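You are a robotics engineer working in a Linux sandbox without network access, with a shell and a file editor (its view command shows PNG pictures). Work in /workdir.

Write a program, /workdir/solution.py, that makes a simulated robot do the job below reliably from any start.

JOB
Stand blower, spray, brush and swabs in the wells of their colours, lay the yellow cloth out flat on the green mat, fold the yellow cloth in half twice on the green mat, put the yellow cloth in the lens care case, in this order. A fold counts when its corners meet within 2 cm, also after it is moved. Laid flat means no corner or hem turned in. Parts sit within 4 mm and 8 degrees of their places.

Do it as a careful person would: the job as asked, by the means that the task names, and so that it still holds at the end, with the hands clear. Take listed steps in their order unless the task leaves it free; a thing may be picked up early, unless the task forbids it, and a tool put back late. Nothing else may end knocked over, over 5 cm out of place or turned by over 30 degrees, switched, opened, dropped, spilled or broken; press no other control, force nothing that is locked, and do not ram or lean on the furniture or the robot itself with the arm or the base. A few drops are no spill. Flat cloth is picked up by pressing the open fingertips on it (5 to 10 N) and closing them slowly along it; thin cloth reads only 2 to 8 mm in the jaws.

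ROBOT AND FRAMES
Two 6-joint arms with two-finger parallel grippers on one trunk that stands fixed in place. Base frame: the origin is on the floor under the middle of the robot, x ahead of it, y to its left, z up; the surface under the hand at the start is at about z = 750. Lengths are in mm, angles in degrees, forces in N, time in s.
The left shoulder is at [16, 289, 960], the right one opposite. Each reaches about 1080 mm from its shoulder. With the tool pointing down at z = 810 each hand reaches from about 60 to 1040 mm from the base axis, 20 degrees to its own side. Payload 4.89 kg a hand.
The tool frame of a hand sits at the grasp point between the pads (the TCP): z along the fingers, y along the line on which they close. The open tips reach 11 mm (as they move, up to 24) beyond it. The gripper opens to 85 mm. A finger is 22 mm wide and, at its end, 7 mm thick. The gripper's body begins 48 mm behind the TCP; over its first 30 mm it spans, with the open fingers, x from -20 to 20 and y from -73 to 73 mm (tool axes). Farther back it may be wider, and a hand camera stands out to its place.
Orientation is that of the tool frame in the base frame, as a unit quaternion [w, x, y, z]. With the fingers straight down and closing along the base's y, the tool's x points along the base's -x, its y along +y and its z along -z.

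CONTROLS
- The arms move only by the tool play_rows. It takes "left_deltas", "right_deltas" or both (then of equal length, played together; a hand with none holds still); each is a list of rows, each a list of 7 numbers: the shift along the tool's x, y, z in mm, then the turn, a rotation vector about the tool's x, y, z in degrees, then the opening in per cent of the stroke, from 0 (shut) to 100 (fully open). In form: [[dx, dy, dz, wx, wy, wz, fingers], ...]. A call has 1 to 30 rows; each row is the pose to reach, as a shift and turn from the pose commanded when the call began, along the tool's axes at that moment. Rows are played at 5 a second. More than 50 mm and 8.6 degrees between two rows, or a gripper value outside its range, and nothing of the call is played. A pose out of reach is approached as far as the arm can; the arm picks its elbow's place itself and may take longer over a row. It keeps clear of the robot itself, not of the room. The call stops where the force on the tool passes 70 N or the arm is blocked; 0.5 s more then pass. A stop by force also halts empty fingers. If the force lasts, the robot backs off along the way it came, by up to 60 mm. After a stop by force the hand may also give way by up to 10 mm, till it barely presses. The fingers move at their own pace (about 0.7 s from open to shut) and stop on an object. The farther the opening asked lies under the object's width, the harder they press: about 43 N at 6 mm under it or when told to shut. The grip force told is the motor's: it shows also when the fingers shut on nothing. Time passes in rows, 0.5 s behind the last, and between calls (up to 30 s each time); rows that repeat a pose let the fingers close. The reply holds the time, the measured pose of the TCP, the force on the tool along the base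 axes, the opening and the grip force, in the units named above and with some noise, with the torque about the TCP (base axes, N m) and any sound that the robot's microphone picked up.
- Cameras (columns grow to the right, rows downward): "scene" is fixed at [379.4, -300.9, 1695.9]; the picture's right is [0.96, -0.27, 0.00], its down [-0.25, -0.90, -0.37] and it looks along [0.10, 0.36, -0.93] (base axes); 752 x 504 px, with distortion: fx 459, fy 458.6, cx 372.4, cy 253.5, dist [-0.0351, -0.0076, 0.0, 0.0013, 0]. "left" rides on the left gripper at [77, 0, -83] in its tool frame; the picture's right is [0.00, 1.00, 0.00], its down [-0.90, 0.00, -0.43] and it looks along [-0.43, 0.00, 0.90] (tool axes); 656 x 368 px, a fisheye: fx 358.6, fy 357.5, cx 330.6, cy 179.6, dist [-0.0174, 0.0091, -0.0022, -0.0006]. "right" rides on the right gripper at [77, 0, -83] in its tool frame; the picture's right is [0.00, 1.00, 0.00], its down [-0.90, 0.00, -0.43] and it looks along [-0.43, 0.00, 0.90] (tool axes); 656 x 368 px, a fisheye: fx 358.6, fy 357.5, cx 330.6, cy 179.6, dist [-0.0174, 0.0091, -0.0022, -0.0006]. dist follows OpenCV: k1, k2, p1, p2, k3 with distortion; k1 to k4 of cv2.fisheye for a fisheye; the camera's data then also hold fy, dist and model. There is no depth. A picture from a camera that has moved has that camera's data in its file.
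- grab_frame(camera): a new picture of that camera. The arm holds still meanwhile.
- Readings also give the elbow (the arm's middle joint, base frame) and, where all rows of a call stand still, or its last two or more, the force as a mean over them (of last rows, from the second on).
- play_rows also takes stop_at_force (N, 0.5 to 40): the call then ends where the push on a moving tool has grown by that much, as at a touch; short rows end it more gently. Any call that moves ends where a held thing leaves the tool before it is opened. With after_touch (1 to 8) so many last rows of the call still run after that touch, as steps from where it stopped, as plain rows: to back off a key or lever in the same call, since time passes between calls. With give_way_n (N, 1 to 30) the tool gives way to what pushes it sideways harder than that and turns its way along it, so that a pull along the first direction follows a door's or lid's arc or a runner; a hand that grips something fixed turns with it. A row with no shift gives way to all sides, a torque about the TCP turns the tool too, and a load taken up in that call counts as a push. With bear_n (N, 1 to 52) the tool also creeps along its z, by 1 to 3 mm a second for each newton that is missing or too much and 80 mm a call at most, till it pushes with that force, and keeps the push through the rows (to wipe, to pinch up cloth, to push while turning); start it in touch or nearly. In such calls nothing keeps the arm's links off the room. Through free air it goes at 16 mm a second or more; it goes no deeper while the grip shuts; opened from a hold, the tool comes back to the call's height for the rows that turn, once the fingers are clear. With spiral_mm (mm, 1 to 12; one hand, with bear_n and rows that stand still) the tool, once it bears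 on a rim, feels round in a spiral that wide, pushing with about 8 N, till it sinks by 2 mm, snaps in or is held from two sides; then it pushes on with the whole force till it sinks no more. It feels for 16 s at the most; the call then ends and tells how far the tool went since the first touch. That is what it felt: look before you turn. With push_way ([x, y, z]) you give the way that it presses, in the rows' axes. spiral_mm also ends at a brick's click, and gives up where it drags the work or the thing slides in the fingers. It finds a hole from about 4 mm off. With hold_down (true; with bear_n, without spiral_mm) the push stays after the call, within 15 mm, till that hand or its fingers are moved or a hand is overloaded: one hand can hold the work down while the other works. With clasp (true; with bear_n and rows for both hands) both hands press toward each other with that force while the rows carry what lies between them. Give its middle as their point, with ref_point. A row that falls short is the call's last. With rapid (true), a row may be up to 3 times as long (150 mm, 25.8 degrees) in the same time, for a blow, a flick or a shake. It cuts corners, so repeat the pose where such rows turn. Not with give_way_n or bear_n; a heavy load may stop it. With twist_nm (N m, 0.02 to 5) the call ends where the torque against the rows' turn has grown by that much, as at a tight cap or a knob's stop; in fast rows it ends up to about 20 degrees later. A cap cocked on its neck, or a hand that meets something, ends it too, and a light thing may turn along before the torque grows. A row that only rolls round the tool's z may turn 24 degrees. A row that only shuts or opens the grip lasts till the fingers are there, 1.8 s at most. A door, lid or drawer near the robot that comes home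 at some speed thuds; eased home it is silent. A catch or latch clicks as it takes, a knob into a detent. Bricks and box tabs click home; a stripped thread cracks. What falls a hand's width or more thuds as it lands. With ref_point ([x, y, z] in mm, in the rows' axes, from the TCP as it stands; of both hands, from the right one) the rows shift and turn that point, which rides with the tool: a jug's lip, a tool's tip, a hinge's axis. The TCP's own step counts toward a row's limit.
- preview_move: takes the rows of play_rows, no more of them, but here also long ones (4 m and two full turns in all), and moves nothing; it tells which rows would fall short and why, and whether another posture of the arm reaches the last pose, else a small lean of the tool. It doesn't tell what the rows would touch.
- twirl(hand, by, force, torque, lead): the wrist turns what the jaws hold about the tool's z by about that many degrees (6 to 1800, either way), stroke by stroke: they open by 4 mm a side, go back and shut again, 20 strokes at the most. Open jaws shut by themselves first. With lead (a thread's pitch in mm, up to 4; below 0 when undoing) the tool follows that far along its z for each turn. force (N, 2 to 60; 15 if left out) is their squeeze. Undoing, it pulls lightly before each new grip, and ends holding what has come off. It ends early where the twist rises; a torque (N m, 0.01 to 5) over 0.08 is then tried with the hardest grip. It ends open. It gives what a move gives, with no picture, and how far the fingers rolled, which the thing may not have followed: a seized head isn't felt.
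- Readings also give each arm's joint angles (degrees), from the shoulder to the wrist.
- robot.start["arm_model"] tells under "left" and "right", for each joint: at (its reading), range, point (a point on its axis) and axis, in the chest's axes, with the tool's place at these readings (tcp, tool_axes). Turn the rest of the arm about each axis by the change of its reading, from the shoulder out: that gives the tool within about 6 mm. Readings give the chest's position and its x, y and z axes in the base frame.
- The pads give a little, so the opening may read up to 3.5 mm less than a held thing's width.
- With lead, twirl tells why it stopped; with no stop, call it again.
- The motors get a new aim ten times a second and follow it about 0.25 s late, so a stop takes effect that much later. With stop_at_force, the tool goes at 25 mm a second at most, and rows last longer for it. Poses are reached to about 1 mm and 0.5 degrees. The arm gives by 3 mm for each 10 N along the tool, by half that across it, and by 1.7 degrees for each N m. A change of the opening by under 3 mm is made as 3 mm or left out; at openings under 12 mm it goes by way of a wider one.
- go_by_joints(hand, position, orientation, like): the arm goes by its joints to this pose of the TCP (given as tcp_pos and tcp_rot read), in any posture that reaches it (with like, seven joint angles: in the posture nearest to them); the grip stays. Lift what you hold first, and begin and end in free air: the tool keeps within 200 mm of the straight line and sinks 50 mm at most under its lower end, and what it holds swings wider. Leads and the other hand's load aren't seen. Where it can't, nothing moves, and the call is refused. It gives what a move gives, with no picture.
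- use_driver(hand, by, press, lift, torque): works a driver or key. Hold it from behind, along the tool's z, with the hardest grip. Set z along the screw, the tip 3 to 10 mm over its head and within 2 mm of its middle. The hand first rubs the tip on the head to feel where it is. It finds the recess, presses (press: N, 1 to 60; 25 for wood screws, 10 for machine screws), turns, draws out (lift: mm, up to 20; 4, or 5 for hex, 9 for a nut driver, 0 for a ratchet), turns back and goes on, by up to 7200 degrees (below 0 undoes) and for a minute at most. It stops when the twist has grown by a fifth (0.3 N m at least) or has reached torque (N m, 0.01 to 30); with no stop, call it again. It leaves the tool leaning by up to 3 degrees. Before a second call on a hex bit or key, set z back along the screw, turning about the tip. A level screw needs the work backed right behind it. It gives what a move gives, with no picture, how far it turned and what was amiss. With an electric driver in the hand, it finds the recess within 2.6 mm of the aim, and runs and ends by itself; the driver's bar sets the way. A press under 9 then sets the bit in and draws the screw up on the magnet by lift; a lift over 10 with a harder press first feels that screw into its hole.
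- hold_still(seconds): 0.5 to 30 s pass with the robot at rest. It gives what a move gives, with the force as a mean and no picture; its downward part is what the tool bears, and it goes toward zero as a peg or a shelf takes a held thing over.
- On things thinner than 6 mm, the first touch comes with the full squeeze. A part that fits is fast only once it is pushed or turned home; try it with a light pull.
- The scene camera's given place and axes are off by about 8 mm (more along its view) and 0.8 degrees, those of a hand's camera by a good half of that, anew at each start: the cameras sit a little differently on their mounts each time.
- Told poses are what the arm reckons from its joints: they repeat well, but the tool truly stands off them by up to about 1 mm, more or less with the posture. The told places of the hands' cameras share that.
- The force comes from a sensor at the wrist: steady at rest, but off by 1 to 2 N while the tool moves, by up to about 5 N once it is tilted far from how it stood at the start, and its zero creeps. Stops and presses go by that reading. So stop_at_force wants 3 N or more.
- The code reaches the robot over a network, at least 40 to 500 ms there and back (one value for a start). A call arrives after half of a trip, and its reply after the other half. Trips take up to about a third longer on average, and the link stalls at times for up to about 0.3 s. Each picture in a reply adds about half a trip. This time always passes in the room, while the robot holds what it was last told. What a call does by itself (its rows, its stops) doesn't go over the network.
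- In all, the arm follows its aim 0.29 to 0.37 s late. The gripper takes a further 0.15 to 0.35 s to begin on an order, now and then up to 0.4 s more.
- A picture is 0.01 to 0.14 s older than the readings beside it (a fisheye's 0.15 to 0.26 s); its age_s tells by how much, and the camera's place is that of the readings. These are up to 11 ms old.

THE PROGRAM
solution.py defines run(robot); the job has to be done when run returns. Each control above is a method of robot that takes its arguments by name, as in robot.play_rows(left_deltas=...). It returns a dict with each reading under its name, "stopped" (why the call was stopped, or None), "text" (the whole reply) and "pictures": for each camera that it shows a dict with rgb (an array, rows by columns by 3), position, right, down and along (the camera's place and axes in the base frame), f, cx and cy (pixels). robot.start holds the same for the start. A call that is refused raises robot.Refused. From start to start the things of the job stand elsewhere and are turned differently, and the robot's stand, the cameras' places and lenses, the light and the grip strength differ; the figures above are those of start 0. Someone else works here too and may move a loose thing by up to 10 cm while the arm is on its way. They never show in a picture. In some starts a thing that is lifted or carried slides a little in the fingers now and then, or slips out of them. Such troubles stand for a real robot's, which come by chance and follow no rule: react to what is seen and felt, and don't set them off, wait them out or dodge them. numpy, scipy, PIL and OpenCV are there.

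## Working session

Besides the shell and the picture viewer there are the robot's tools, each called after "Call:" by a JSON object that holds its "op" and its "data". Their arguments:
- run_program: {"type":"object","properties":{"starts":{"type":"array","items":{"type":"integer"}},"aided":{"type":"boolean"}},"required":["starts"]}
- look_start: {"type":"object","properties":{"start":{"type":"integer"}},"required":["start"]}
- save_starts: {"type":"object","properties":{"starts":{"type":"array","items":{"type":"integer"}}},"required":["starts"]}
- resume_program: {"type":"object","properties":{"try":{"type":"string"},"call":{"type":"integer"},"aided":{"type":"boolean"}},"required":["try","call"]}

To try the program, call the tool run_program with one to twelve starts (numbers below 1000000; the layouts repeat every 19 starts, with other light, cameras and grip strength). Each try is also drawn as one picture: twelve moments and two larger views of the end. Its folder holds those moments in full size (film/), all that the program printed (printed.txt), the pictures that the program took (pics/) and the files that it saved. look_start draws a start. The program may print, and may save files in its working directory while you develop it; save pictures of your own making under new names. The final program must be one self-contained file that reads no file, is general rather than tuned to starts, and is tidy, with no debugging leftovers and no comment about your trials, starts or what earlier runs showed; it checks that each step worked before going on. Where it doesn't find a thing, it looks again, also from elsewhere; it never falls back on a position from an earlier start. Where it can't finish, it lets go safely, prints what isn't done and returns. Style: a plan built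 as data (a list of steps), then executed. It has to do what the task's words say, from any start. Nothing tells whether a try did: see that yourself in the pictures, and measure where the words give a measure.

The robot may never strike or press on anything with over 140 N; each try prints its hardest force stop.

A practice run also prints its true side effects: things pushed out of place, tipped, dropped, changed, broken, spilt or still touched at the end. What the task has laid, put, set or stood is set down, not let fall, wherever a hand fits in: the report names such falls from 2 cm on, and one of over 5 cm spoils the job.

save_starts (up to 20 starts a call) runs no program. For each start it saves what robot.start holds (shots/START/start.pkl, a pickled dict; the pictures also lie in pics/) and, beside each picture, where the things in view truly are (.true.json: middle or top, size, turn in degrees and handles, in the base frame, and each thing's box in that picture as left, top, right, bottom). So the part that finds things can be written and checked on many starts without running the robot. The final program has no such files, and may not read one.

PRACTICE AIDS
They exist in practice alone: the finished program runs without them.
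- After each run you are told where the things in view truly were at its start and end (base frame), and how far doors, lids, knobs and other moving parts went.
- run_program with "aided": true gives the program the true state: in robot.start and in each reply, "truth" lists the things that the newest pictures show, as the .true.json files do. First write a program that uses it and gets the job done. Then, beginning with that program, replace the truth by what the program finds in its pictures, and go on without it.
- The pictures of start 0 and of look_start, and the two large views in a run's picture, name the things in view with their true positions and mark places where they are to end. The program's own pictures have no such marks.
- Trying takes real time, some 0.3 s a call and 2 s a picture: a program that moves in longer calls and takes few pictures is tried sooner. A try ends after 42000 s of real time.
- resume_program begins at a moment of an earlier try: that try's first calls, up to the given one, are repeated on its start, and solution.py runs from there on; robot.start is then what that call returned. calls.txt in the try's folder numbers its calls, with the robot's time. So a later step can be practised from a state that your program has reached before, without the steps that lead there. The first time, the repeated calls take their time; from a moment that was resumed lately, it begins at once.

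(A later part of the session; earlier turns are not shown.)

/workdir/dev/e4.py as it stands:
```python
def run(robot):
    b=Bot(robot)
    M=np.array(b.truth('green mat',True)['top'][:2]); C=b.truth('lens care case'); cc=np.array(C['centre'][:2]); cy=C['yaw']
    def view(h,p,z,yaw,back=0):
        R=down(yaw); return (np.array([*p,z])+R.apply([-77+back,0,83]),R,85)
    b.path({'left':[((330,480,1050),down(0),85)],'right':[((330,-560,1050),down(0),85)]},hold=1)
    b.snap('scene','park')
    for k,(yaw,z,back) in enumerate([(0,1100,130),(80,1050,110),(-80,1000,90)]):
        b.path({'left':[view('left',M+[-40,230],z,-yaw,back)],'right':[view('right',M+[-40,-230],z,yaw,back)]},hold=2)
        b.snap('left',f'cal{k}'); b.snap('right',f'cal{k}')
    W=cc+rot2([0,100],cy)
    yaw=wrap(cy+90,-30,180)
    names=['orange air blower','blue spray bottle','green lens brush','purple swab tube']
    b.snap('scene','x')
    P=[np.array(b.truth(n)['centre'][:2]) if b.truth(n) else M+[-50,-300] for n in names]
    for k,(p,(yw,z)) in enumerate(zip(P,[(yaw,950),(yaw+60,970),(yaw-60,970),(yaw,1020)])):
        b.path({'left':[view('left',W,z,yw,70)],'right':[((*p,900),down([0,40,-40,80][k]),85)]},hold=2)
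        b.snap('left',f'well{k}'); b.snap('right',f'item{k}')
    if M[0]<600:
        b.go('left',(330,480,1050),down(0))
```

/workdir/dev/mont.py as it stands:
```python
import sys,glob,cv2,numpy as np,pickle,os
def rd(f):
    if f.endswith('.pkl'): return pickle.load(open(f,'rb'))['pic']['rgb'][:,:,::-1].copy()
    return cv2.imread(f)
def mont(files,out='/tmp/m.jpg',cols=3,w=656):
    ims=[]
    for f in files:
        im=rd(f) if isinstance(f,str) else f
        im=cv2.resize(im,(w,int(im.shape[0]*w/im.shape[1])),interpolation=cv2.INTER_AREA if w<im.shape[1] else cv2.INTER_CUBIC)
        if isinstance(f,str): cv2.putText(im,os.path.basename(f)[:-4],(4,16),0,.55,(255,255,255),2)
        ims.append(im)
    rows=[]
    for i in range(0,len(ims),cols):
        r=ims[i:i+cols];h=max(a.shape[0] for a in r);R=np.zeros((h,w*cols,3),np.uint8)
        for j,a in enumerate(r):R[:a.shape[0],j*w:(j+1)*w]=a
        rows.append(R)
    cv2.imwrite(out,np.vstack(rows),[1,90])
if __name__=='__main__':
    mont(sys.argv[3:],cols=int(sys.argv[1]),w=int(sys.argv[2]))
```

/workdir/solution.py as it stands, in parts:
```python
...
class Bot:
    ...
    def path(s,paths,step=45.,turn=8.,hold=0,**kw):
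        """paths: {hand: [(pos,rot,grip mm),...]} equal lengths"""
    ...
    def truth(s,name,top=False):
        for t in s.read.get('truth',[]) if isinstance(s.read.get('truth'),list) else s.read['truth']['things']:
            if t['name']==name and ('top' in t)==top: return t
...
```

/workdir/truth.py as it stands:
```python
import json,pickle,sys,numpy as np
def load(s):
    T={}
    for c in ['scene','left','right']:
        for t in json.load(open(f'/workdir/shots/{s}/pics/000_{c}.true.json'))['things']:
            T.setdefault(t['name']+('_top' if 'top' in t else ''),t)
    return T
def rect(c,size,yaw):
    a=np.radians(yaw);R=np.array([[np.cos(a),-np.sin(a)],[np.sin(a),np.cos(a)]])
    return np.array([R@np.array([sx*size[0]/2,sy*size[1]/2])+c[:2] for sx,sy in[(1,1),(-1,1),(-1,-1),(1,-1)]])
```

```bash
cd /workdir/dev; mkdir -p src; cat > src/10_camera.py <<'E'
"""Stands four lens care items in their wells, spreads and folds the cloth, and packs it.

Lengths are in mm, angles in degrees, forces in N; places are in the base frame.
"""
import itertools
from collections import namedtuple

import cv2
import numpy as np
from scipy import ndimage
from scipy.optimize import least_squares, minimize
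from scipy.spatial.transform import Rotation as Rot

HANDS = ('left', 'right')
TABLE_Z = 750.0
MAT_Z = 752.0


class Trouble(Exception):
    """A step cannot be finished."""


# ---------------------------------------------------------------- plane geometry

def unit(angle):
    return np.array([np.cos(np.radians(angle)), np.sin(np.radians(angle))])


def heading(v):
    return float(np.degrees(np.arctan2(v[1], v[0])))


def turned(points, angle):
    c, s = unit(angle)
    return np.asarray(points, float) @ np.array([[c, s], [-s, c]])


def wrap(angle, near=0.0, period=360.0):
    return (angle - near + period / 2) % period - period / 2 + near


def norm(v):
    return np.linalg.norm(v, axis=-1)


def at(xy, z):
    return np.array([xy[0], xy[1], z], float)


def box_corners(middle, size, angle=0.0):
    signs = np.array([[1, 1], [-1, 1], [-1, -1], [1, -1]])
    return turned(signs * np.asarray(size) / 2, angle) + middle


def box_distance(points, middle, size, angle=0.0):
    """Signed distance of points from a rectangle, negative inside."""
    q = np.abs(turned(np.asarray(points) - middle, -angle)) - np.asarray(size) / 2
    return norm(np.maximum(q, 0)) + np.minimum(q.max(axis=-1), 0)


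# ---------------------------------------------------------------- cameras

class View:
    """A picture with its camera; `mount` is a small shift and turn of the camera in its own axes."""

    def __init__(self, picture, mount=None):
        self.picture = picture
        self.rgb = np.ascontiguousarray(picture['rgb'])
        self.fisheye = picture.get('model') == 'fisheye'
        self.dist = np.array(picture.get('dist', np.zeros(5)), float)
        self.focal = np.array([picture['f'], picture.get('fy', picture['f'])])
        self.middle = np.array([picture['cx'], picture['cy']])
        self.told_axes = np.stack([picture[k] for k in ('right', 'down', 'along')], axis=1)
        self.eye, self.axes = self.pose(np.zeros(6) if mount is None else mount)
        self.clear = np.ones(self.rgb.shape[:2], np.uint8)
        if self.fisheye:
            for finger in FINGER_OUTLINES:
                cv2.fillPoly(self.clear, [np.int32(finger + self.middle)], 0)

    def pose(self, mount):
        turn = Rot.from_rotvec(mount[3:], degrees=True).as_matrix()
        return self.picture['position'] + self.told_axes @ mount[:3], self.told_axes @ turn

    def project(self, points):
        x, y, z = np.moveaxis((np.asarray(points, float) - self.eye) @ self.axes, -1, 0)
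        k = self.dist
        if self.fisheye:
            r = np.maximum(np.hypot(x, y), 1e-9)
            t = np.arctan2(r, z)
            gain = t * np.polyval([k[3], k[2], k[1], k[0], 1], t * t) / r
            u, v = x * gain, y * gain
            valid = t < 1.35
        else:
            a, b = x / np.maximum(z, 1), y / np.maximum(z, 1)
            r2 = a * a + b * b
            gain = np.polyval([k[4], k[1], k[0], 1], r2)
            u = a * gain + 2 * k[2] * a * b + k[3] * (r2 + 2 * a * a)
            v = b * gain + k[2] * (r2 + 2 * b * b) + 2 * k[3] * a * b
            valid = r2 < 1.6
        return np.where(valid[..., None], np.stack([u, v], -1) * self.focal + self.middle, -1000.0)

    def rays(self, pixels):
        """Unit rays through pixels, in the camera's own axes."""
        matrix = np.array([[self.focal[0], 0, self.middle[0]], [0, self.focal[1], self.middle[1]], [0, 0, 1]])
        undo = cv2.fisheye.undistortPoints if self.fisheye else cv2.undistortPoints
        flat = undo(np.asarray(pixels, float).reshape(-1, 1, 2), matrix, self.dist).reshape(-1, 2)
        rays = np.column_stack([flat, np.ones(len(flat))])
        return rays / norm(rays)[:, None]

    def on_level(self, pixels, z):
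        return hit_level(self.eye, self.rays(pixels) @ self.axes.T, z)

    def sample(self, image, points):
        uv = self.project(points).astype(np.float32)
        grid = uv.reshape(-1, uv.shape[-2], 2)
        out = cv2.remap(image, grid[..., 0], grid[..., 1], cv2.INTER_LINEAR)
        return out.reshape(uv.shape[:-1] + image.shape[2:])


def hit_level(eye, rays, z):
    return eye[:2] + rays[:, :2] * ((z - eye[2]) / np.minimum(rays[:, 2], -1e-3))[:, None]


FINGER_OUTLINES = [np.array([[-325, 200], [-275, 115], [-200, 110], [-150, 42], [-105, 42],
                             [-90, 95], [-115, 200]]) * [side, 1] for side in (1, -1)]


class Plan:
    """A view redrawn from above on the level z: rows run along x, columns along y."""

    def __init__(self, view, middle, half, z, step=1.0):
        self.view, self.z, self.step = view, z, step
        self.origin = np.asarray(middle, float)[:2] - half
        count = int(2 * half / step) + 1
        self.xy = self.origin + step * np.stack(np.mgrid[:count, :count], -1)
        uv = view.project(np.dstack([self.xy, np.full((count, count), z)])).astype(np.float32)
        self.rgb = cv2.remap(view.rgb, uv[..., 0], uv[..., 1], cv2.INTER_LINEAR)
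        self.seen = cv2.remap(view.clear * 255, uv[..., 0], uv[..., 1], cv2.INTER_LINEAR) > 250

    def place(self, pixels):
        return self.origin + self.step * np.asarray(pixels, float)[..., ::-1]

    def read(self, image, xy):
        index = np.moveaxis((np.asarray(xy, float) - self.origin) / self.step, -1, 0)
        return ndimage.map_coordinates(image, index, order=1, mode='constant')


def peak(scores):
    """Place (column, row) and height of a map's peak, to a fraction of a cell."""
    _, top, _, (col, row) = cv2.minMaxLoc(scores)
    place = np.array([col, row], float)
    if 0 < col < scores.shape[1] - 1 and 0 < row < scores.shape[0] - 1:
        for axis, (a, b) in enumerate([(scores[row, col - 1], scores[row, col + 1]),
                                       (scores[row - 1, col], scores[row + 1, col])]):
            place[axis] += 0.5 * (b - a) / max(2 * top - a - b, 1e-6)
    return place, top


def common_marks(first, second, middle, search):
    """Rays of two views to the same marks in the grain of the table top."""
    patch, plans, greys = 14, [], []
    for view in (first, second):
        plan = Plan(view, middle, 330, TABLE_Z)
        grey = np.log(plan.rgb.astype(np.float32)[..., :2].sum(axis=2) + 20)
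        greys.append(cv2.GaussianBlur(grey, (0, 0), 1.2) - cv2.GaussianBlur(grey, (0, 0), 6))
        plans.append(plan)
    bare = [(is_colour(p.rgb, 'wood') | is_colour(p.rgb, 'green')) & p.seen for p in plans]
    usable = ndimage.minimum_filter(ndimage.median_filter(bare[0] & bare[1], 5), 2 * patch + 9, mode='constant')
    usable &= ndimage.minimum_filter(np.ones_like(usable), 2 * (patch + search) + 3, mode='constant')
    marks = cv2.goodFeaturesToTrack(greys[0], 250, 0.002, 12, mask=usable.astype(np.uint8), blockSize=13)
    pairs = []
    for col, row in ([] if marks is None else marks[:, 0].astype(int)):
        reach = patch + search
        scores = cv2.matchTemplate(greys[1][row - reach:row + reach + 1, col - reach:col + reach + 1],
                                   greys[0][row - patch:row + patch + 1, col - patch:col + patch + 1],
                                   cv2.TM_CCOEFF_NORMED)
        place, score = peak(scores)
        if score > 0.7 and np.abs(place - search).max() < search - 1:
            pairs.append([[col, row], place - search + [col, row]])
    pairs = np.array(pairs, float).reshape(-1, 2, 2)
    rays = []
    for k, plan in enumerate(plans):
        points = np.column_stack([plan.place(pairs[:, k]), np.full(len(pairs), TABLE_Z)])
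        rays.append((points - plan.view.eye) @ plan.view.axes)
    levels = np.where(plans[0].read(is_colour(plans[0].rgb, 'green') * 1.0, plans[0].place(pairs[:, 0])) > 0.5,
                      MAT_Z, TABLE_Z)
    return rays[0], rays[1], levels


def fit_mounts(shots, middle):
    """How each camera sits on its mount, from the agreement of its views of the table top."""
    names = sorted({name for name, _ in shots})
    spread = np.concatenate([[8, 8, 12, 0.8, 0.8, 0.8] if n == 'scene' else [4, 4, 4, 0.5, 0.5, 0.5]
                             for n in names])
    values, misses = np.zeros(6 * len(names)), np.zeros(0)
    for search in (26, 6):
        mounts = dict(zip(names, values.reshape(-1, 6)))
        views = [(name, View(picture, mounts[name])) for name, picture in shots]
        links = [(a, b, *common_marks(a[1], b[1], middle, search))
                 for a, b in itertools.combinations(views, 2)]

        def gaps(x):
            trial = dict(zip(names, x.reshape(-1, 6)))
            out = []
            for a, b, rays_a, rays_b, levels in links:
                (eye_a, axes_a), (eye_b, axes_b) = a[1].pose(trial[a[0]]), b[1].pose(trial[b[0]])
                out.append(hit_level(eye_a, rays_a @ axes_a.T, levels) - hit_level(eye_b, rays_b @ axes_b.T, levels))
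            return np.concatenate(out)

        for scale in (4.0, 0.7):
            values = least_squares(lambda x: np.concatenate([gaps(x).ravel(), x / spread]), values,
                                   loss='cauchy', f_scale=scale, x_scale=spread, max_nfev=25).x
        misses = norm(gaps(values))
    return dict(zip(names, values.reshape(-1, 6))), misses
E
cat > src/20_vision.py <<'E'


# ---------------------------------------------------------------- colours

# Hue range (0 to 180, may wrap), least saturation, least brightness.
COLOURS = {
    'wood': (170, 15, 45, 30),
    'orange': (4, 17, 130, 70),
    'yellow': (17, 36, 70, 45),
    'green': (48, 88, 70, 25),
    'blue': (98, 120, 90, 40),
    'purple': (128, 155, 80, 35),
}


def is_colour(rgb, name):
    low, high, saturation, brightness = COLOURS[name]
    h, s, v = cv2.split(cv2.cvtColor(rgb, cv2.COLOR_RGB2HSV))
    hue = (h >= low) & (h <= high) if low < high else (h >= low) | (h <= high)
    return hue & (s >= saturation) & (v >= brightness)
E
cat > mk.sh <<'E'
#!/bin/bash
# mk.sh [extra files]: library -> lib.py ; library + extras -> solution.py
cd /workdir/dev; cat src/*.py > lib.py
if [ $# -gt 0 ]; then cat lib.py "$@" > ../solution.py; fi
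E
chmod +x mk.sh; ./mk.sh; cat > a3.py <<'E'
from lib import *
import glob,pickle,time,sys
sys.path.append('..'); from truth import load
np.set_printoptions(precision=2,suppress=True,linewidth=200)
out={}
for s in [1,3,4,9,13,14]:
    fs=sorted(glob.glob(f'../runs/005_start{s}/snap*.pkl'))
    shots=[(f.split('_')[-2],pickle.load(open(f,'rb'))['pic']) for f in fs if 'cal' in f or 'park' in f]
    M=np.array(load(s)['green mat_top']['top'][:2])
    t=time.time(); m,miss=fit_mounts(shots,M)
    print(s,len(miss),np.percentile(miss,[50,75,90]),round(time.time()-t,1),m); out[s]=m
pickle.dump(out,open('mounts5.pkl','wb'))
E
python3 a3.py; python3 mont.py 4 490 ../runs/005_start{1,9}/snap0{01,02,03,04,05,06,07,09,10,11,12,14}*.pkl
```

```text
1 914 [0.7  1.16 1.81] 6.9 {'left': array([ 1.22,  3.27,  3.59, -0.2 , -0.11, -0.24]), 'right': array([-3.79,  3.48,  8.85, -0.35, -0.26, -0.27]), 'scene': array([ 2.69,  6.25,  9.16, -0.82,  1.06,  0.02])}
3 1073 [0.54 1.03 1.95] 6.5 {'left': array([ 2.89, -2.21, -6.14, -0.26,  0.11,  0.33]), 'right': array([ 2.26, -0.87,  0.23, -0.53, -0.33, -0.01]), 'scene': array([ 0.45, -1.24,  6.07,  0.66,  0.04,  0.31])}
4 924 [0.57 0.97 1.61] 6.8 {'left': array([ 4.59,  3.37, -4.82,  0.42,  0.11,  0.2 ]), 'right': array([-4.46, -5.42, -4.39, -0.34, -0.12, -0.07]), 'scene': array([-4.33, -5.04, -8.36, -0.74,  0.19,  0.08])}
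9 821 [0.64 1.12 1.89] 7.0 {'left': array([ 2.35, -3.93,  2.62, -0.1 ,  0.19,  0.29]), 'right': array([ 1.46,  3.23, -1.47,  0.14, -0.17,  0.04]), 'scene': array([-5.22,  2.05, 17.51,  0.17,  0.65,  0.09])}
13 1175 [0.52 0.88 1.39] 6.7 {'left': array([ 2.25, -3.12, -9.97, -0.57,  0.61, -0.08]), 'right': array([ 4.35, -3.33,  4.3 ,  0.03, -0.03,  0.19]), 'scene': array([-5.05,  3.58,  1.72,  0.15, -0.18,  0.3 ])}
14 1056 [0.6  1.06 1.73] 7.3 {'left': array([-1.18,  0.34, -2.04, -0.33,  0.16,  0.01]), 'right': array([-3.  , -6.71, -3.71, -0.39,  0.75,  0.05]), 'scene': array([ 4.48,  4.89, -6.2 , -0.19, -0.32,  0.15])}
```

View /tmp/m.jpg

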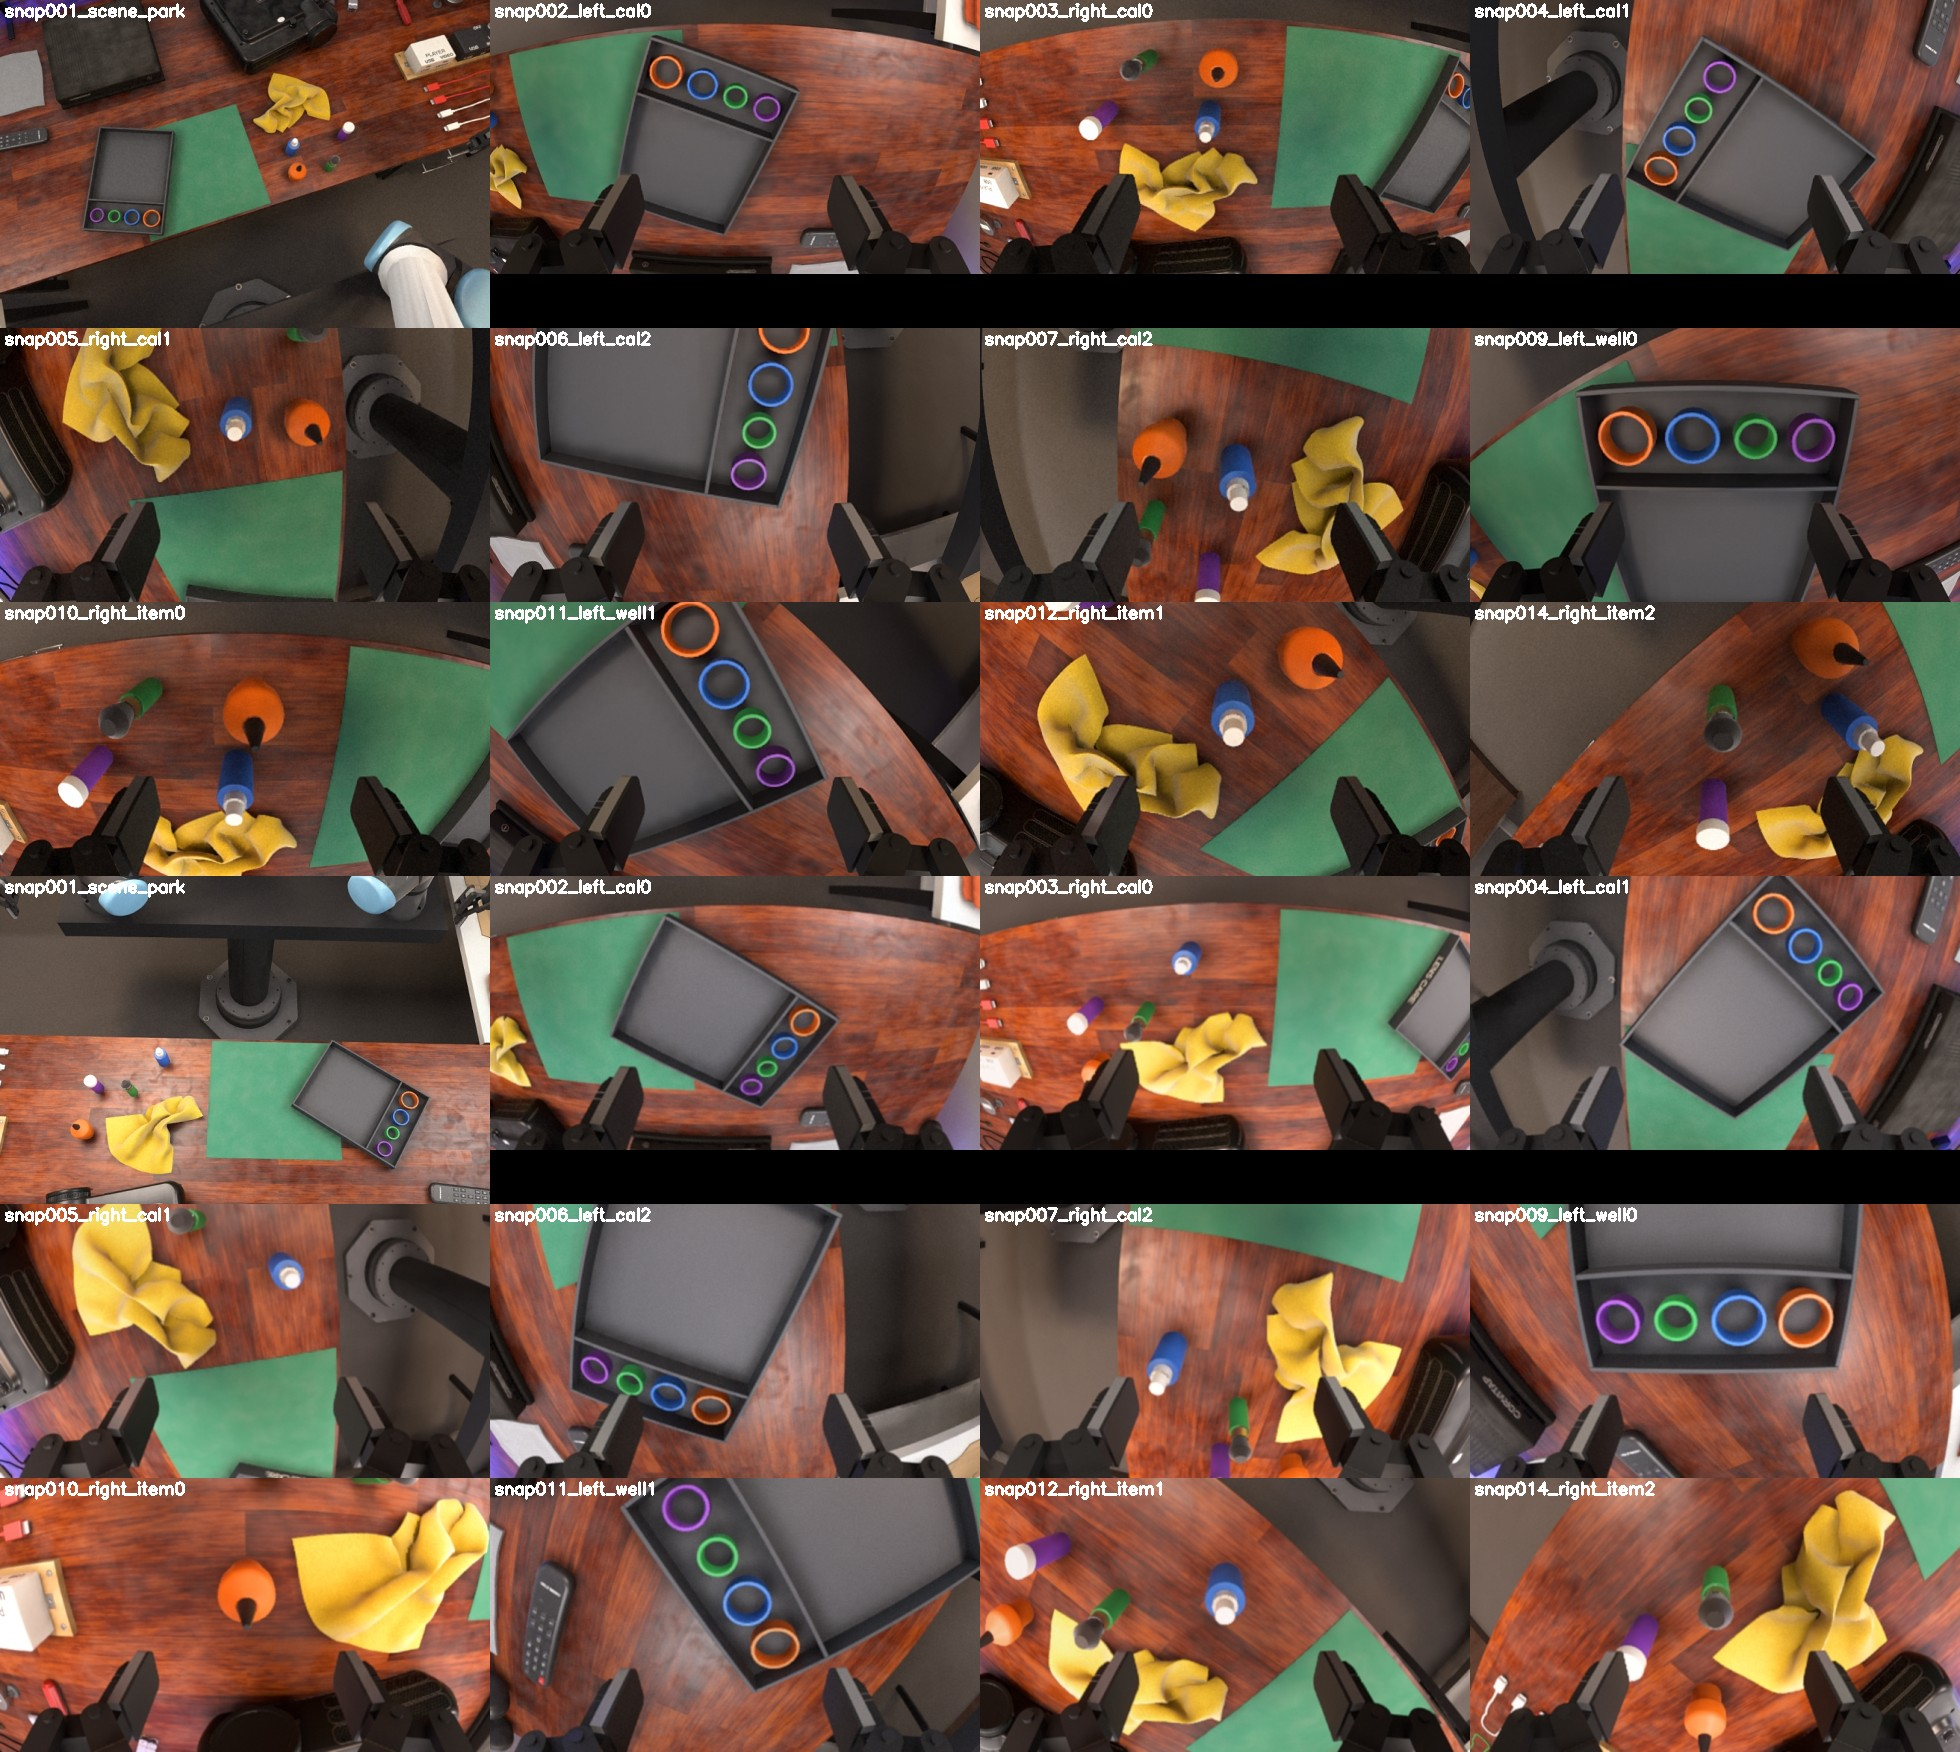

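```bash
cd /workdir/dev; cat > a4.py <<'E'
from lib import *
import glob,pickle,time,sys
sys.path.append('..'); from truth import load
from mont import mont
np.set_printoptions(precision=2,suppress=True,linewidth=200)
MT=pickle.load(open('mounts5.pkl','rb'))
A=np.radians(np.arange(0,360,6)); U=np.stack([np.cos(A),np.sin(A)],1)
for s in [1,3,4,9,13,14]:
    T=load(s);C=T['lens care case']
    views=[View(pickle.load(open(f,'rb'))['pic'],MT[s]['left']) for f in sorted(glob.glob(f'../runs/005_start{s}/snap*well*.pkl'))]
    Vs=[cv2.GaussianBlur(v.rgb.astype(np.float32).sum(2),(0,0),1) for v in views]
    res=[]
    for lx,r0 in [(-68,19),(-20,17.5),(23,13.5),(65,15)]:
        c0=turned([lx,98],C['yaw'])+C['centre'][:2]
        def sc(x,d=2.2):
            t=0
            for v,V in zip(views,Vs):
                f=lambda r:ndimage.map_coordinates(V,v.project(np.column_stack([x[:2]+U*r,np.full(len(U),x[2])]))[:,::-1].T,order=1)
                t+=(2*f(x[3])-f(x[3]+d)-f(x[3]-d)).mean()
            return -t
        best=min(([*(c0+[dx,dy]),z,r0] for dx in range(-6,7,2) for dy in range(-6,7,2) for z in(772,777)),key=lambda x:sc(np.array(x),3))
        r=minimize(sc,best,method='Nelder-Mead',options=dict(initial_simplex=np.vstack([best,best+np.eye(4)]),xatol=.02,fatol=.05))
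        res.append([*turned(r.x[:2]-C['centre'][:2],-C['yaw']),r.x[2],r.x[3]])
    print(s,C['tilt'],np.array(res).round(1).tolist())
ims=[]
names=['orange air blower','blue spray bottle','green lens brush','purple swab tube']
def elev(v,c):
    d=c-v.eye[:2]; d/=norm(d); t=np.array([-d[1],d[0]])
    zz,uu=np.mgrid[110:-15:-.25,-35:35:.25]
    P=np.dstack([c[0]+t[0]*uu,c[1]+t[1]*uu,750+zz]); im=v.sample(v.rgb,P)[:,:,::-1].copy()
    for z in range(0,110,10): cv2.line(im,(0,(110-z)*4),(25,(110-z)*4),(255,255,255)); cv2.putText(im,str(z),(0,(110-z)*4-2),0,.4,(255,255,255))
    for u in range(-30,31,10): cv2.line(im,((u+35)*4,0),((u+35)*4,15),(255,255,255))
    return im
v=View(pickle.load(open('../runs/002_start0/snap007_right_f.pkl','rb'))['pic']);T=load(0)
ims=[elev(v,np.array(T[n]['centre'][:2])) for n in names[:3]]
for s,f,ks in [(1,'snap014_right_item2',[3]),(1,'snap007_right_cal2',[1]),(9,'snap007_right_cal2',[2]),(9,'snap014_right_item2',[0])]:
    v=View(pickle.load(open(f'../runs/005_start{s}/{f}.pkl','rb'))['pic'],MT[s]['right']);T=load(s)
    ims+=[elev(v,np.array(T[names[k]]['centre'][:2])) for k in ks]
mont(ims,cols=7,w=280)
E
python3 a4.py
```

```text
1 1 [[-67.7, 98.4, 774.3, 19.9], [-17.9, 98.1, 773.4, 17.9], [27.0, 97.7, 772.8, 13.9], [70.9, 97.4, 772.0, 15.9]]
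3 1 [[-67.9, 99.0, 773.4, 20.0], [-17.9, 99.4, 772.7, 18.0], [27.0, 99.6, 772.4, 14.0], [71.0, 99.9, 771.8, 15.9]]
4 0 [[-67.6, 98.8, 771.4, 20.0], [-17.5, 98.5, 771.1, 18.1], [27.8, 98.3, 771.2, 14.1], [72.2, 98.1, 771.0, 16.1]]
9 1 [[-67.8, 96.9, 771.7, 19.9], [-17.8, 96.9, 771.9, 17.9], [27.1, 97.0, 772.2, 13.9], [70.9, 96.9, 772.5, 15.9]]
13 1 [[-67.6, 98.0, 772.7, 20.0], [-17.8, 98.3, 772.2, 18.0], [27.1, 98.6, 772.1, 14.0], [71.0, 98.9, 771.8, 15.9]]
14 1 [[-68.1, 98.5, 774.2, 19.9], [-18.3, 98.9, 773.7, 17.9], [26.4, 99.3, 773.3, 13.9], [70.3, 99.7, 772.7, 15.9]]
```

View /tmp/m.jpg

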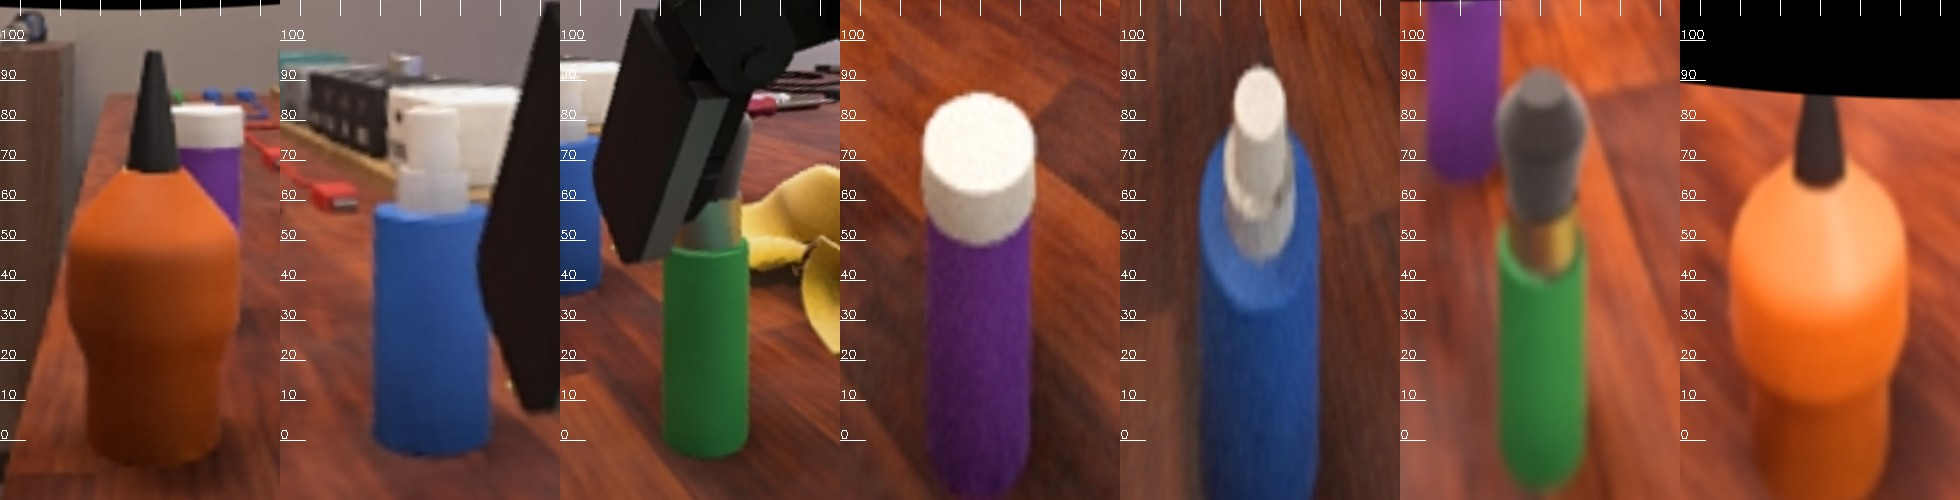

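```bash
cd /workdir/dev
cat > src/20_vision.py <<'E'


# ---------------------------------------------------------------- colours

# Hue range (0 to 180, may wrap), least saturation, least brightness.
COLOURS = {
    'wood': (170, 15, 45, 30),
    'orange': (5, 18, 120, 70),
    'yellow': (18, 36, 70, 45),
    'green': (48, 88, 70, 25),
    'blue': (98, 120, 80, 35),
    'purple': (128, 158, 70, 30),
}


def is_colour(rgb, name):
    low, high, saturation, brightness = COLOURS[name]
    h, s, v = cv2.split(cv2.cvtColor(rgb, cv2.COLOR_RGB2HSV))
    hue = (h >= low) & (h <= high) if low < high else (h >= low) | (h <= high)
    return hue & (s >= saturation) & (v >= brightness)


def ramp(x, low, high):
    return np.clip((x - low) / (high - low), 0, 1).astype(np.float32)


def likeness(rgb, name):
    """How much each pixel looks like the paint of an item or of its well, 0 to 1."""
    soft = cv2.GaussianBlur(rgb, (0, 0), 0.7)
    r, g, b = np.moveaxis(soft.astype(np.float32) + 4, -1, 0)
    top = np.maximum(np.maximum(r, g), b)
    colourless = ramp((top - np.minimum(np.minimum(r, g), b)) / top, 0.42, 0.25)
    if name == 'plain':
        return colourless
    if name == 'dark':
        return ramp(r / np.median(r), 0.75, 0.45)
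    if name == 'orange':
        return is_colour(soft, name) * ramp((g - b) / top, 0.15, 0.27)
    if name == 'green':
        return is_colour(soft, name) * (0.35 + 0.65 * ramp((b - r) / (g - np.minimum(r, b) + 1), 0.33, 0.18))
    return is_colour(soft, name).astype(np.float32)


def largest_patch(mask):
    labels, count = ndimage.label(mask)
    return labels == 1 + np.argmax(np.bincount(labels.ravel())[1:]) if count else mask


def climb(score, start, steps):
    """The nearest maximum of a score."""
    start = np.asarray(start, float)
    found = minimize(lambda x: -score(x), start, method='Nelder-Mead',
                     options={'initial_simplex': np.vstack([start, start + np.diag(steps)]),
                              'xatol': 0.03, 'fatol': 1e-4})
    return found.x, -found.fun


def grid(*ranges):
    """All combinations of (half width, step) offsets."""
    axes = [np.arange(-half, half + step / 2, step) for half, step in ranges]
    return np.stack(np.meshgrid(*axes, indexing='ij'), -1).reshape(-1, len(axes))


# ---------------------------------------------------------------- the mat

MAT_SIZE = np.array([296.0, 320.0])
Spot = namedtuple('Spot', 'middle angle')


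def find_mat(views, near, half):
    """The mat, placed by its near, far and right edges; the case may cover its left part."""
    plans = [Plan(view, near, half, MAT_Z, 2.0) for view in views]
    green = np.any([is_colour(p.rgb, 'green') & p.seen for p in plans], axis=0)
    patch = largest_patch(ndimage.binary_opening(green, np.ones((9, 9))))
    if patch.sum() * 4 < 0.3 * MAT_SIZE.prod():
        return None
    points = plans[0].xy[patch & ~ndimage.binary_erosion(patch)]
    angle = min(np.arange(-20, 20.1, 0.25),
                key=lambda a: np.ptp(turned(points, -a)[:, 0]) - np.percentile(turned(points - points.mean(0), -a)[:, 1], 1)
                + np.percentile(turned(points - points.mean(0), -a)[:, 1], 12))
    x, y = turned(points, -angle).T
    if abs(np.ptp(x) - MAT_SIZE[0]) > 25:
        return None
    middle = [(x.min() + x.max()) / 2, np.percentile(y, 6) - 1 + MAT_SIZE[1] / 2]
    return Spot(turned(middle, angle), float(angle))


# ---------------------------------------------------------------- the items

# parts: (colour, [(height, radius), ...]) from the foot up; well: place in the case's own axes.
Item = namedtuple('Item', 'name colour parts width grip_height well well_radius')
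ITEMS = (
    Item('blower', 'orange', [('orange', [(0, 17), (20, 17), (32, 22), (52, 22), (68, 8)]),
                              ('dark', [(68, 6.5), (98, 2)])], 44, 56, (-68, 98.3), 20),
    Item('spray', 'blue', [('blue', [(0, 15), (58, 15)]),
                           ('plain', [(58, 9), (68, 9), (68.1, 6.5), (83, 6.5)])], 30, 53, (-18, 98.3), 18),
    Item('brush', 'green', [('green', [(0, 11), (48, 11)]), (None, [(48, 8.5), (60, 8.5)]),
                            ('plain', [(60, 8), (78, 11.5), (88, 6)])], 22, 50, (27, 98.3), 14),
    Item('swabs', 'purple', [('purple', [(0, 13), (62, 13)]),
                             ('plain', [(62, 14), (74, 14)])], 26, 48, (71, 98.3), 16),
)
CIRCLE = np.array([unit(a) for a in range(0, 360, 6)])


def item_height(item):
    return item.parts[-1][1][-1][0]


def slices(item):
    """Height, radius and part number of thin slices of an item."""
    rows = []
    for number, (_, profile) in enumerate(item.parts):
        heights, radii = np.array(profile, float).T
        for h in np.linspace(heights[0], heights[-1], int(np.ptp(heights) / 2) + 1):
            rows.append((h, np.interp(h, heights, radii), number))
    return np.array(rows).T


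def discs(item, eye, foot):
    """An upright item's slices as the eye throws them on the level of its foot."""
    heights, radii, numbers = slices(item)
    gain = (eye[2] - foot[2]) / (eye[2] - foot[2] - heights)
    return eye[:2] + (foot[:2] - eye[:2]) * gain[:, None], radii * gain, numbers.astype(int)


def outline(middles, radii):
    """Points and outward normals round a union of discs."""
    points = middles[:, None] + radii[:, None, None] * CIRCLE
    depth = (radii - norm(points[:, :, None] - middles)).max(axis=2)
    points, normals = points[depth < 0.02], np.broadcast_to(CIRCLE, points.shape)[depth < 0.02]
    _, keep = np.unique(np.round(points / 2.5), axis=0, return_index=True)
    return points[keep], normals[keep]


def item_scores(view, item, feet):
    """For each foot place, how well the colours show the item upright there; and the share of it in view."""
    feet = np.asarray(feet, float)
    maps = {c: likeness(view.rgb, c) for c, _ in item.parts if c}
    clear = view.clear.astype(np.float32)
    away = feet[:, :2] - view.eye[:2]
    distances = norm(away)
    along = away / np.maximum(distances, 1e-6)[:, None]
    across = along[:, ::-1] * [-1, 1]
    scores, shares = np.zeros(len(feet)), np.zeros(len(feet))
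    bands = np.round(distances / 20)
    for band in np.unique(bands):
        chosen = np.flatnonzero(bands == band)
        foot = at(view.eye[:2] + [distances[chosen].mean(), 0], feet[0, 2])
        middles, radii, numbers = discs(item, view.eye, foot)
        middles = middles - foot[:2]
        rim, normals = outline(middles, radii)
        cells = grid((2 * radii.max() + middles[-1, 0], 3.0), (radii.max(), 3.0))
        inside = norm(cells[:, None] - middles) < radii
        owner = np.where(inside, numbers, -1).max(axis=1)

        def mean_of(image, local, most):
            local = local[np.linspace(0, len(local) - 1, min(most, len(local))).astype(int)]
            xy = (feet[chosen, None, :2] + local[:, :1] * along[chosen, None] + local[:, 1:] * across[chosen, None])
            points = np.dstack([xy, np.full(xy.shape[:2], feet[0, 2])])
            seen = view.sample(clear, points)
            return (view.sample(image, points) * seen).sum(axis=1) / np.maximum(seen.sum(axis=1), 1), seen.mean(axis=1)

        body = cells[owner == 0] if (owner == 0).sum() > 5 else rim
        head_colour = item.parts[-1][0]
        in_body, share = mean_of(maps[item.colour], body, 50)
        round_body, _ = mean_of(maps[item.colour], rim + 4 * normals, 40)
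        in_head, _ = mean_of(maps[head_colour], cells[owner == len(item.parts) - 1], 25)
        scores[chosen] = (in_body - round_body) * (0.4 + 0.6 * in_head)
        shares[chosen] = share
    return scores, shares


def edge_score(view, item, foot):
    """A score of the sideways shift of an upright item: the colour step across its outline."""
    plan = Plan(view, foot, 230, foot[2], 0.75)
    logs = np.log(cv2.GaussianBlur(plan.rgb.astype(np.float32), (0, 0), 0.8) + 12)
    layers = [logs[..., 1] * 0.7, (logs[..., 0] - logs[..., 1]) * 1.5, (logs[..., 1] - logs[..., 2]) * 1.5]
    middles, radii, _ = discs(item, view.eye, foot)
    rim, normals = outline(middles, radii)
    nearest = np.abs(norm(rim[:, None] - middles) - radii).argmin(axis=1)
    gain = (radii / slices(item)[1])[nearest, None]
    keep = plan.read(ndimage.binary_erosion(plan.seen, iterations=6) * 1.0, rim) > 0.9
    rim, normals, gain = rim[keep], normals[keep], gain[keep]

    def score(shift):
        points = rim + gain * np.asarray(shift)[..., None, :]
        steps = [plan.read(layer, points + 1.2 * normals) - plan.read(layer, points - 1.2 * normals) for layer in layers]
        return np.sqrt(np.sqrt(np.square(steps).sum(axis=0))).sum(axis=-1) / 60
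    return score


def find_item(views, item, near, half, level=TABLE_Z, exclude=None):
    """Where an item stands upright, or None."""
    def best_of(places):
        feet = np.column_stack([places, np.full(len(places), level)])
        scores, shares = np.moveaxis(np.array([item_scores(v, item, feet) for v in views]), 1, 0)
        weights = ramp(shares, 0.45, 0.9)
        total = (scores * weights).sum(axis=0) / np.maximum(weights.sum(axis=0), 1)
        return places[total.argmax()], total.max()

    places = np.asarray(near) + grid((half, 4.0), (half, 4.0))
    if exclude is not None:
        places = places[~exclude(places)]
    place, score = best_of(places)
    place, score = best_of(place + grid((6, 1.0), (6, 1.0)))
    if score < 0.3:
        return None, score
    edges = [edge_score(v, item, at(place, level)) for v in views]
    shifts = grid((4, 1.0), (4, 1.0))
    start = shifts[sum(edge(shifts) for edge in edges).argmax()]
    return place + climb(lambda x: sum(edge(x) for edge in edges), start, [0.5, 0.5])[0], score


# ---------------------------------------------------------------- the case

CASE_SIZE = np.array([200.0, 275.0])
CASE_TOP_Z, WELL_TOP_Z, CASE_FLOOR_Z = 779.0, 772.0, 755.0
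TRAY_MIDDLE, TRAY_SIZE = np.array([0.0, -38.0]), np.array([194.0, 193.0])
CASE_WALLS = [((-98.5, -136), (-98.5, 136)), ((98.5, -136), (98.5, 136)), ((-98.5, -136), (98.5, -136)),
              ((-98.5, 136), (98.5, 136)), ((-98.5, 60), (98.5, 60))]


def on_case(case, local):
    return case.middle + turned(local, case.angle)


def ridge_score(view, points, normals, z, width):
    """A score of the case's place: how much brighter than their sides the given thin rims are."""
    image = np.log(cv2.GaussianBlur(view.rgb.astype(np.float32).sum(axis=2), (0, 0), 0.8) + 30)
    local = points + np.array([0, -width, width])[:, None, None] * normals
    clear = cv2.erode(view.clear, np.ones((5, 5)), borderValue=0)

    def score(x):
        xy = turned(local, x[2]) + x[:2]
        uv = view.project(np.dstack([xy, np.full(xy.shape[:2], z + (x[3] if len(x) > 3 else 0))]))
        index = [uv[..., 1], uv[..., 0]]
        rim, one, other = ndimage.map_coordinates(image, index, order=1, mode='nearest')
        seen = ndimage.map_coordinates(clear, index, order=0).all(axis=0)
        return (np.tanh(2 * rim - one - other) * seen).sum() / len(points)
    return score


def wall_score(view):
    points = np.concatenate([np.linspace(a, b, 40) for a, b in CASE_WALLS])
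    normals = np.concatenate([[(1, 0) if a[0] == b[0] else (0, 1)] * 40 for a, b in CASE_WALLS])
    return ridge_score(view, points, normals, CASE_TOP_Z, 3.5)


def ring_score(view, items):
    points = np.concatenate([item.well + item.well_radius * CIRCLE for item in items])
    return ridge_score(view, points, np.concatenate([CIRCLE] * len(items)), WELL_TOP_Z, 2.6)


def find_case(views, near, half):
    """The case, by its grey shape and the colours of its wells, then by the rims of its walls."""
    step = 4.0
    plans = [Plan(view, near, half + 190, WELL_TOP_Z + 4, step / 2) for view in views]
    seen = np.maximum(sum(p.seen.astype(np.float32) for p in plans), 1)

    def merged(maps, size):
        return cv2.blur(sum(m * p.seen for m, p in zip(maps, plans)).astype(np.float32) / seen, (size, size))

    grey = merged([2 * likeness(p.rgb, 'plain') - 1 for p in plans], 5)
    paints = [merged([likeness(p.rgb, item.colour) for p in plans], 19) for item in ITEMS]
    body = grid((88, 44), (125, 25))
    body = body[body[:, 1] < 60]
    edge = np.concatenate([np.linspace(a, b, 6, endpoint=False) for a, b in
                           zip(box_corners(0, CASE_SIZE + 34), np.roll(box_corners(0, CASE_SIZE + 34), 1, axis=0))])
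    margin, size = int(190 / (step / 2)), len(grey)

    def shifted(image, local, angle):
        rows, cols = np.round(turned(local, angle) / (step / 2)).astype(int) + margin
        return image[rows:rows + size - 2 * margin:2, cols:cols + size - 2 * margin:2]

    best = (-np.inf, None)
    for angle in np.arange(0, 360, 4.0):
        shape = (sum(shifted(grey, p, angle) for p in body) / len(body)
                 - sum(shifted(grey, p, angle) for p in edge) / len(edge))
        total = shape + sum(np.minimum(shifted(paint, item.well, angle), 0.3) for paint, item in zip(paints, ITEMS))
        index = np.unravel_index(total.argmax(), total.shape)
        if total[index] > best[0]:
            best = (total[index], np.array([*plans[0].xy[margin + 2 * index[0], margin + 2 * index[1]], angle]))
    if best[0] < 1.2:
        return None, best[0], 0
    walls = [wall_score(view) for view in views]

    def score(x):
        return sum(wall(x) for wall in walls) / len(walls)

    guess = best[1]
    for offsets in (grid((12, 3), (12, 3), (4.5, 1.5)), grid((2, 1), (2, 1), (1, 0.5))):
        guess = max(guess + offsets, key=score)
    guess, height = climb(score, guess, [0.5, 0.5, 0.3])
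    return Spot(guess[:2], wrap(guess[2])), best[0], height
E
./mk.sh; cat > a5.py <<'E'
from lib import *
import glob,pickle,time,sys
sys.path.append('..'); from truth import load
np.set_printoptions(precision=1,suppress=True,linewidth=200)
MT=pickle.load(open('mounts5.pkl','rb'))
names=['orange air blower','blue spray bottle','green lens brush','purple swab tube']
for s in [1,3,4,9,13,14]:
    T=load(s);C=T['lens care case'];M=np.array(T['green mat_top']['top'][:2])
    def V(pat): return [View(pickle.load(open(f,'rb'))['pic'],MT[s][f.split('_')[-2]]) for f in sorted(glob.glob(f'../runs/005_start{s}/snap*{pat}*.pkl'))]
    t=time.time();m=find_mat(V('park')+V('cal'),M+[20,10],300);print(s,'mat',m.middle-M,m.angle,round(time.time()-t,1))
    for vs in [V('park'),V('left_cal0'),V('left_cal')+V('park'),V('well0')]:
        t=time.time();c,a,b=find_case(vs,M+[0,250],250)
        print('  case',None if c is None else (c.middle-C['centre'][:2],round(wrap(c.angle-C['yaw']),1)),round(a,2),round(b,2),round(time.time()-t,1),end=';')
    print()
    for k,it in enumerate(ITEMS):
        P=np.array(T[names[k]]['centre'][:2]);print('  ',it.name,end=' ')
        for vs,near,half in [(V('park'),M+[0,-300],280),(V('right_cal')+V('park'),M+[0,-300],280),(V(f'item{k}'),P+[20,20],120)]:
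            t=time.time();p,sc=find_item(vs,it,near,half)
            print(None if p is None else p-P,round(sc,2),f'{time.time()-t:.1f}s',end=' | ')
        print()
E
python3 a5.py
```

```text
1 mat [ 0. -1.] 0.0 0.1/workdir/dev/lib.py:254: RuntimeWarning: divide by zero encountered in divide
  return is_colour(soft, name) * (0.35 + 0.65 * ramp((b - r) / (g - np.minimum(r, b) + 1), 0.33, 0.18))
/workdir/dev/lib.py:254: RuntimeWarning: invalid value encountered in divide
  return is_colour(soft, name) * (0.35 + 0.65 * ramp((b - r) / (g - np.minimum(r, b) + 1), 0.33, 0.18))
Traceback (most recent call last):
  File "/workdir/dev/a5.py", line 12, in <module>
    t=time.time();c,a,b=find_case(vs,M+[0,250],250)
                        ~~~~~~~~~^^^^^^^^^^^^^^^^^^
  File "/workdir/dev/lib.py", line 492, in find_case
    - sum(shifted(grey, p, angle) for p in edge) / len(edge))
      ~~~^^^^^^^^^^^^^^^^^^^^^^^^^^^^^^^^^^^^^^^
ValueError: operands could not be broadcast together with shapes (126,125) (126,126) 
```

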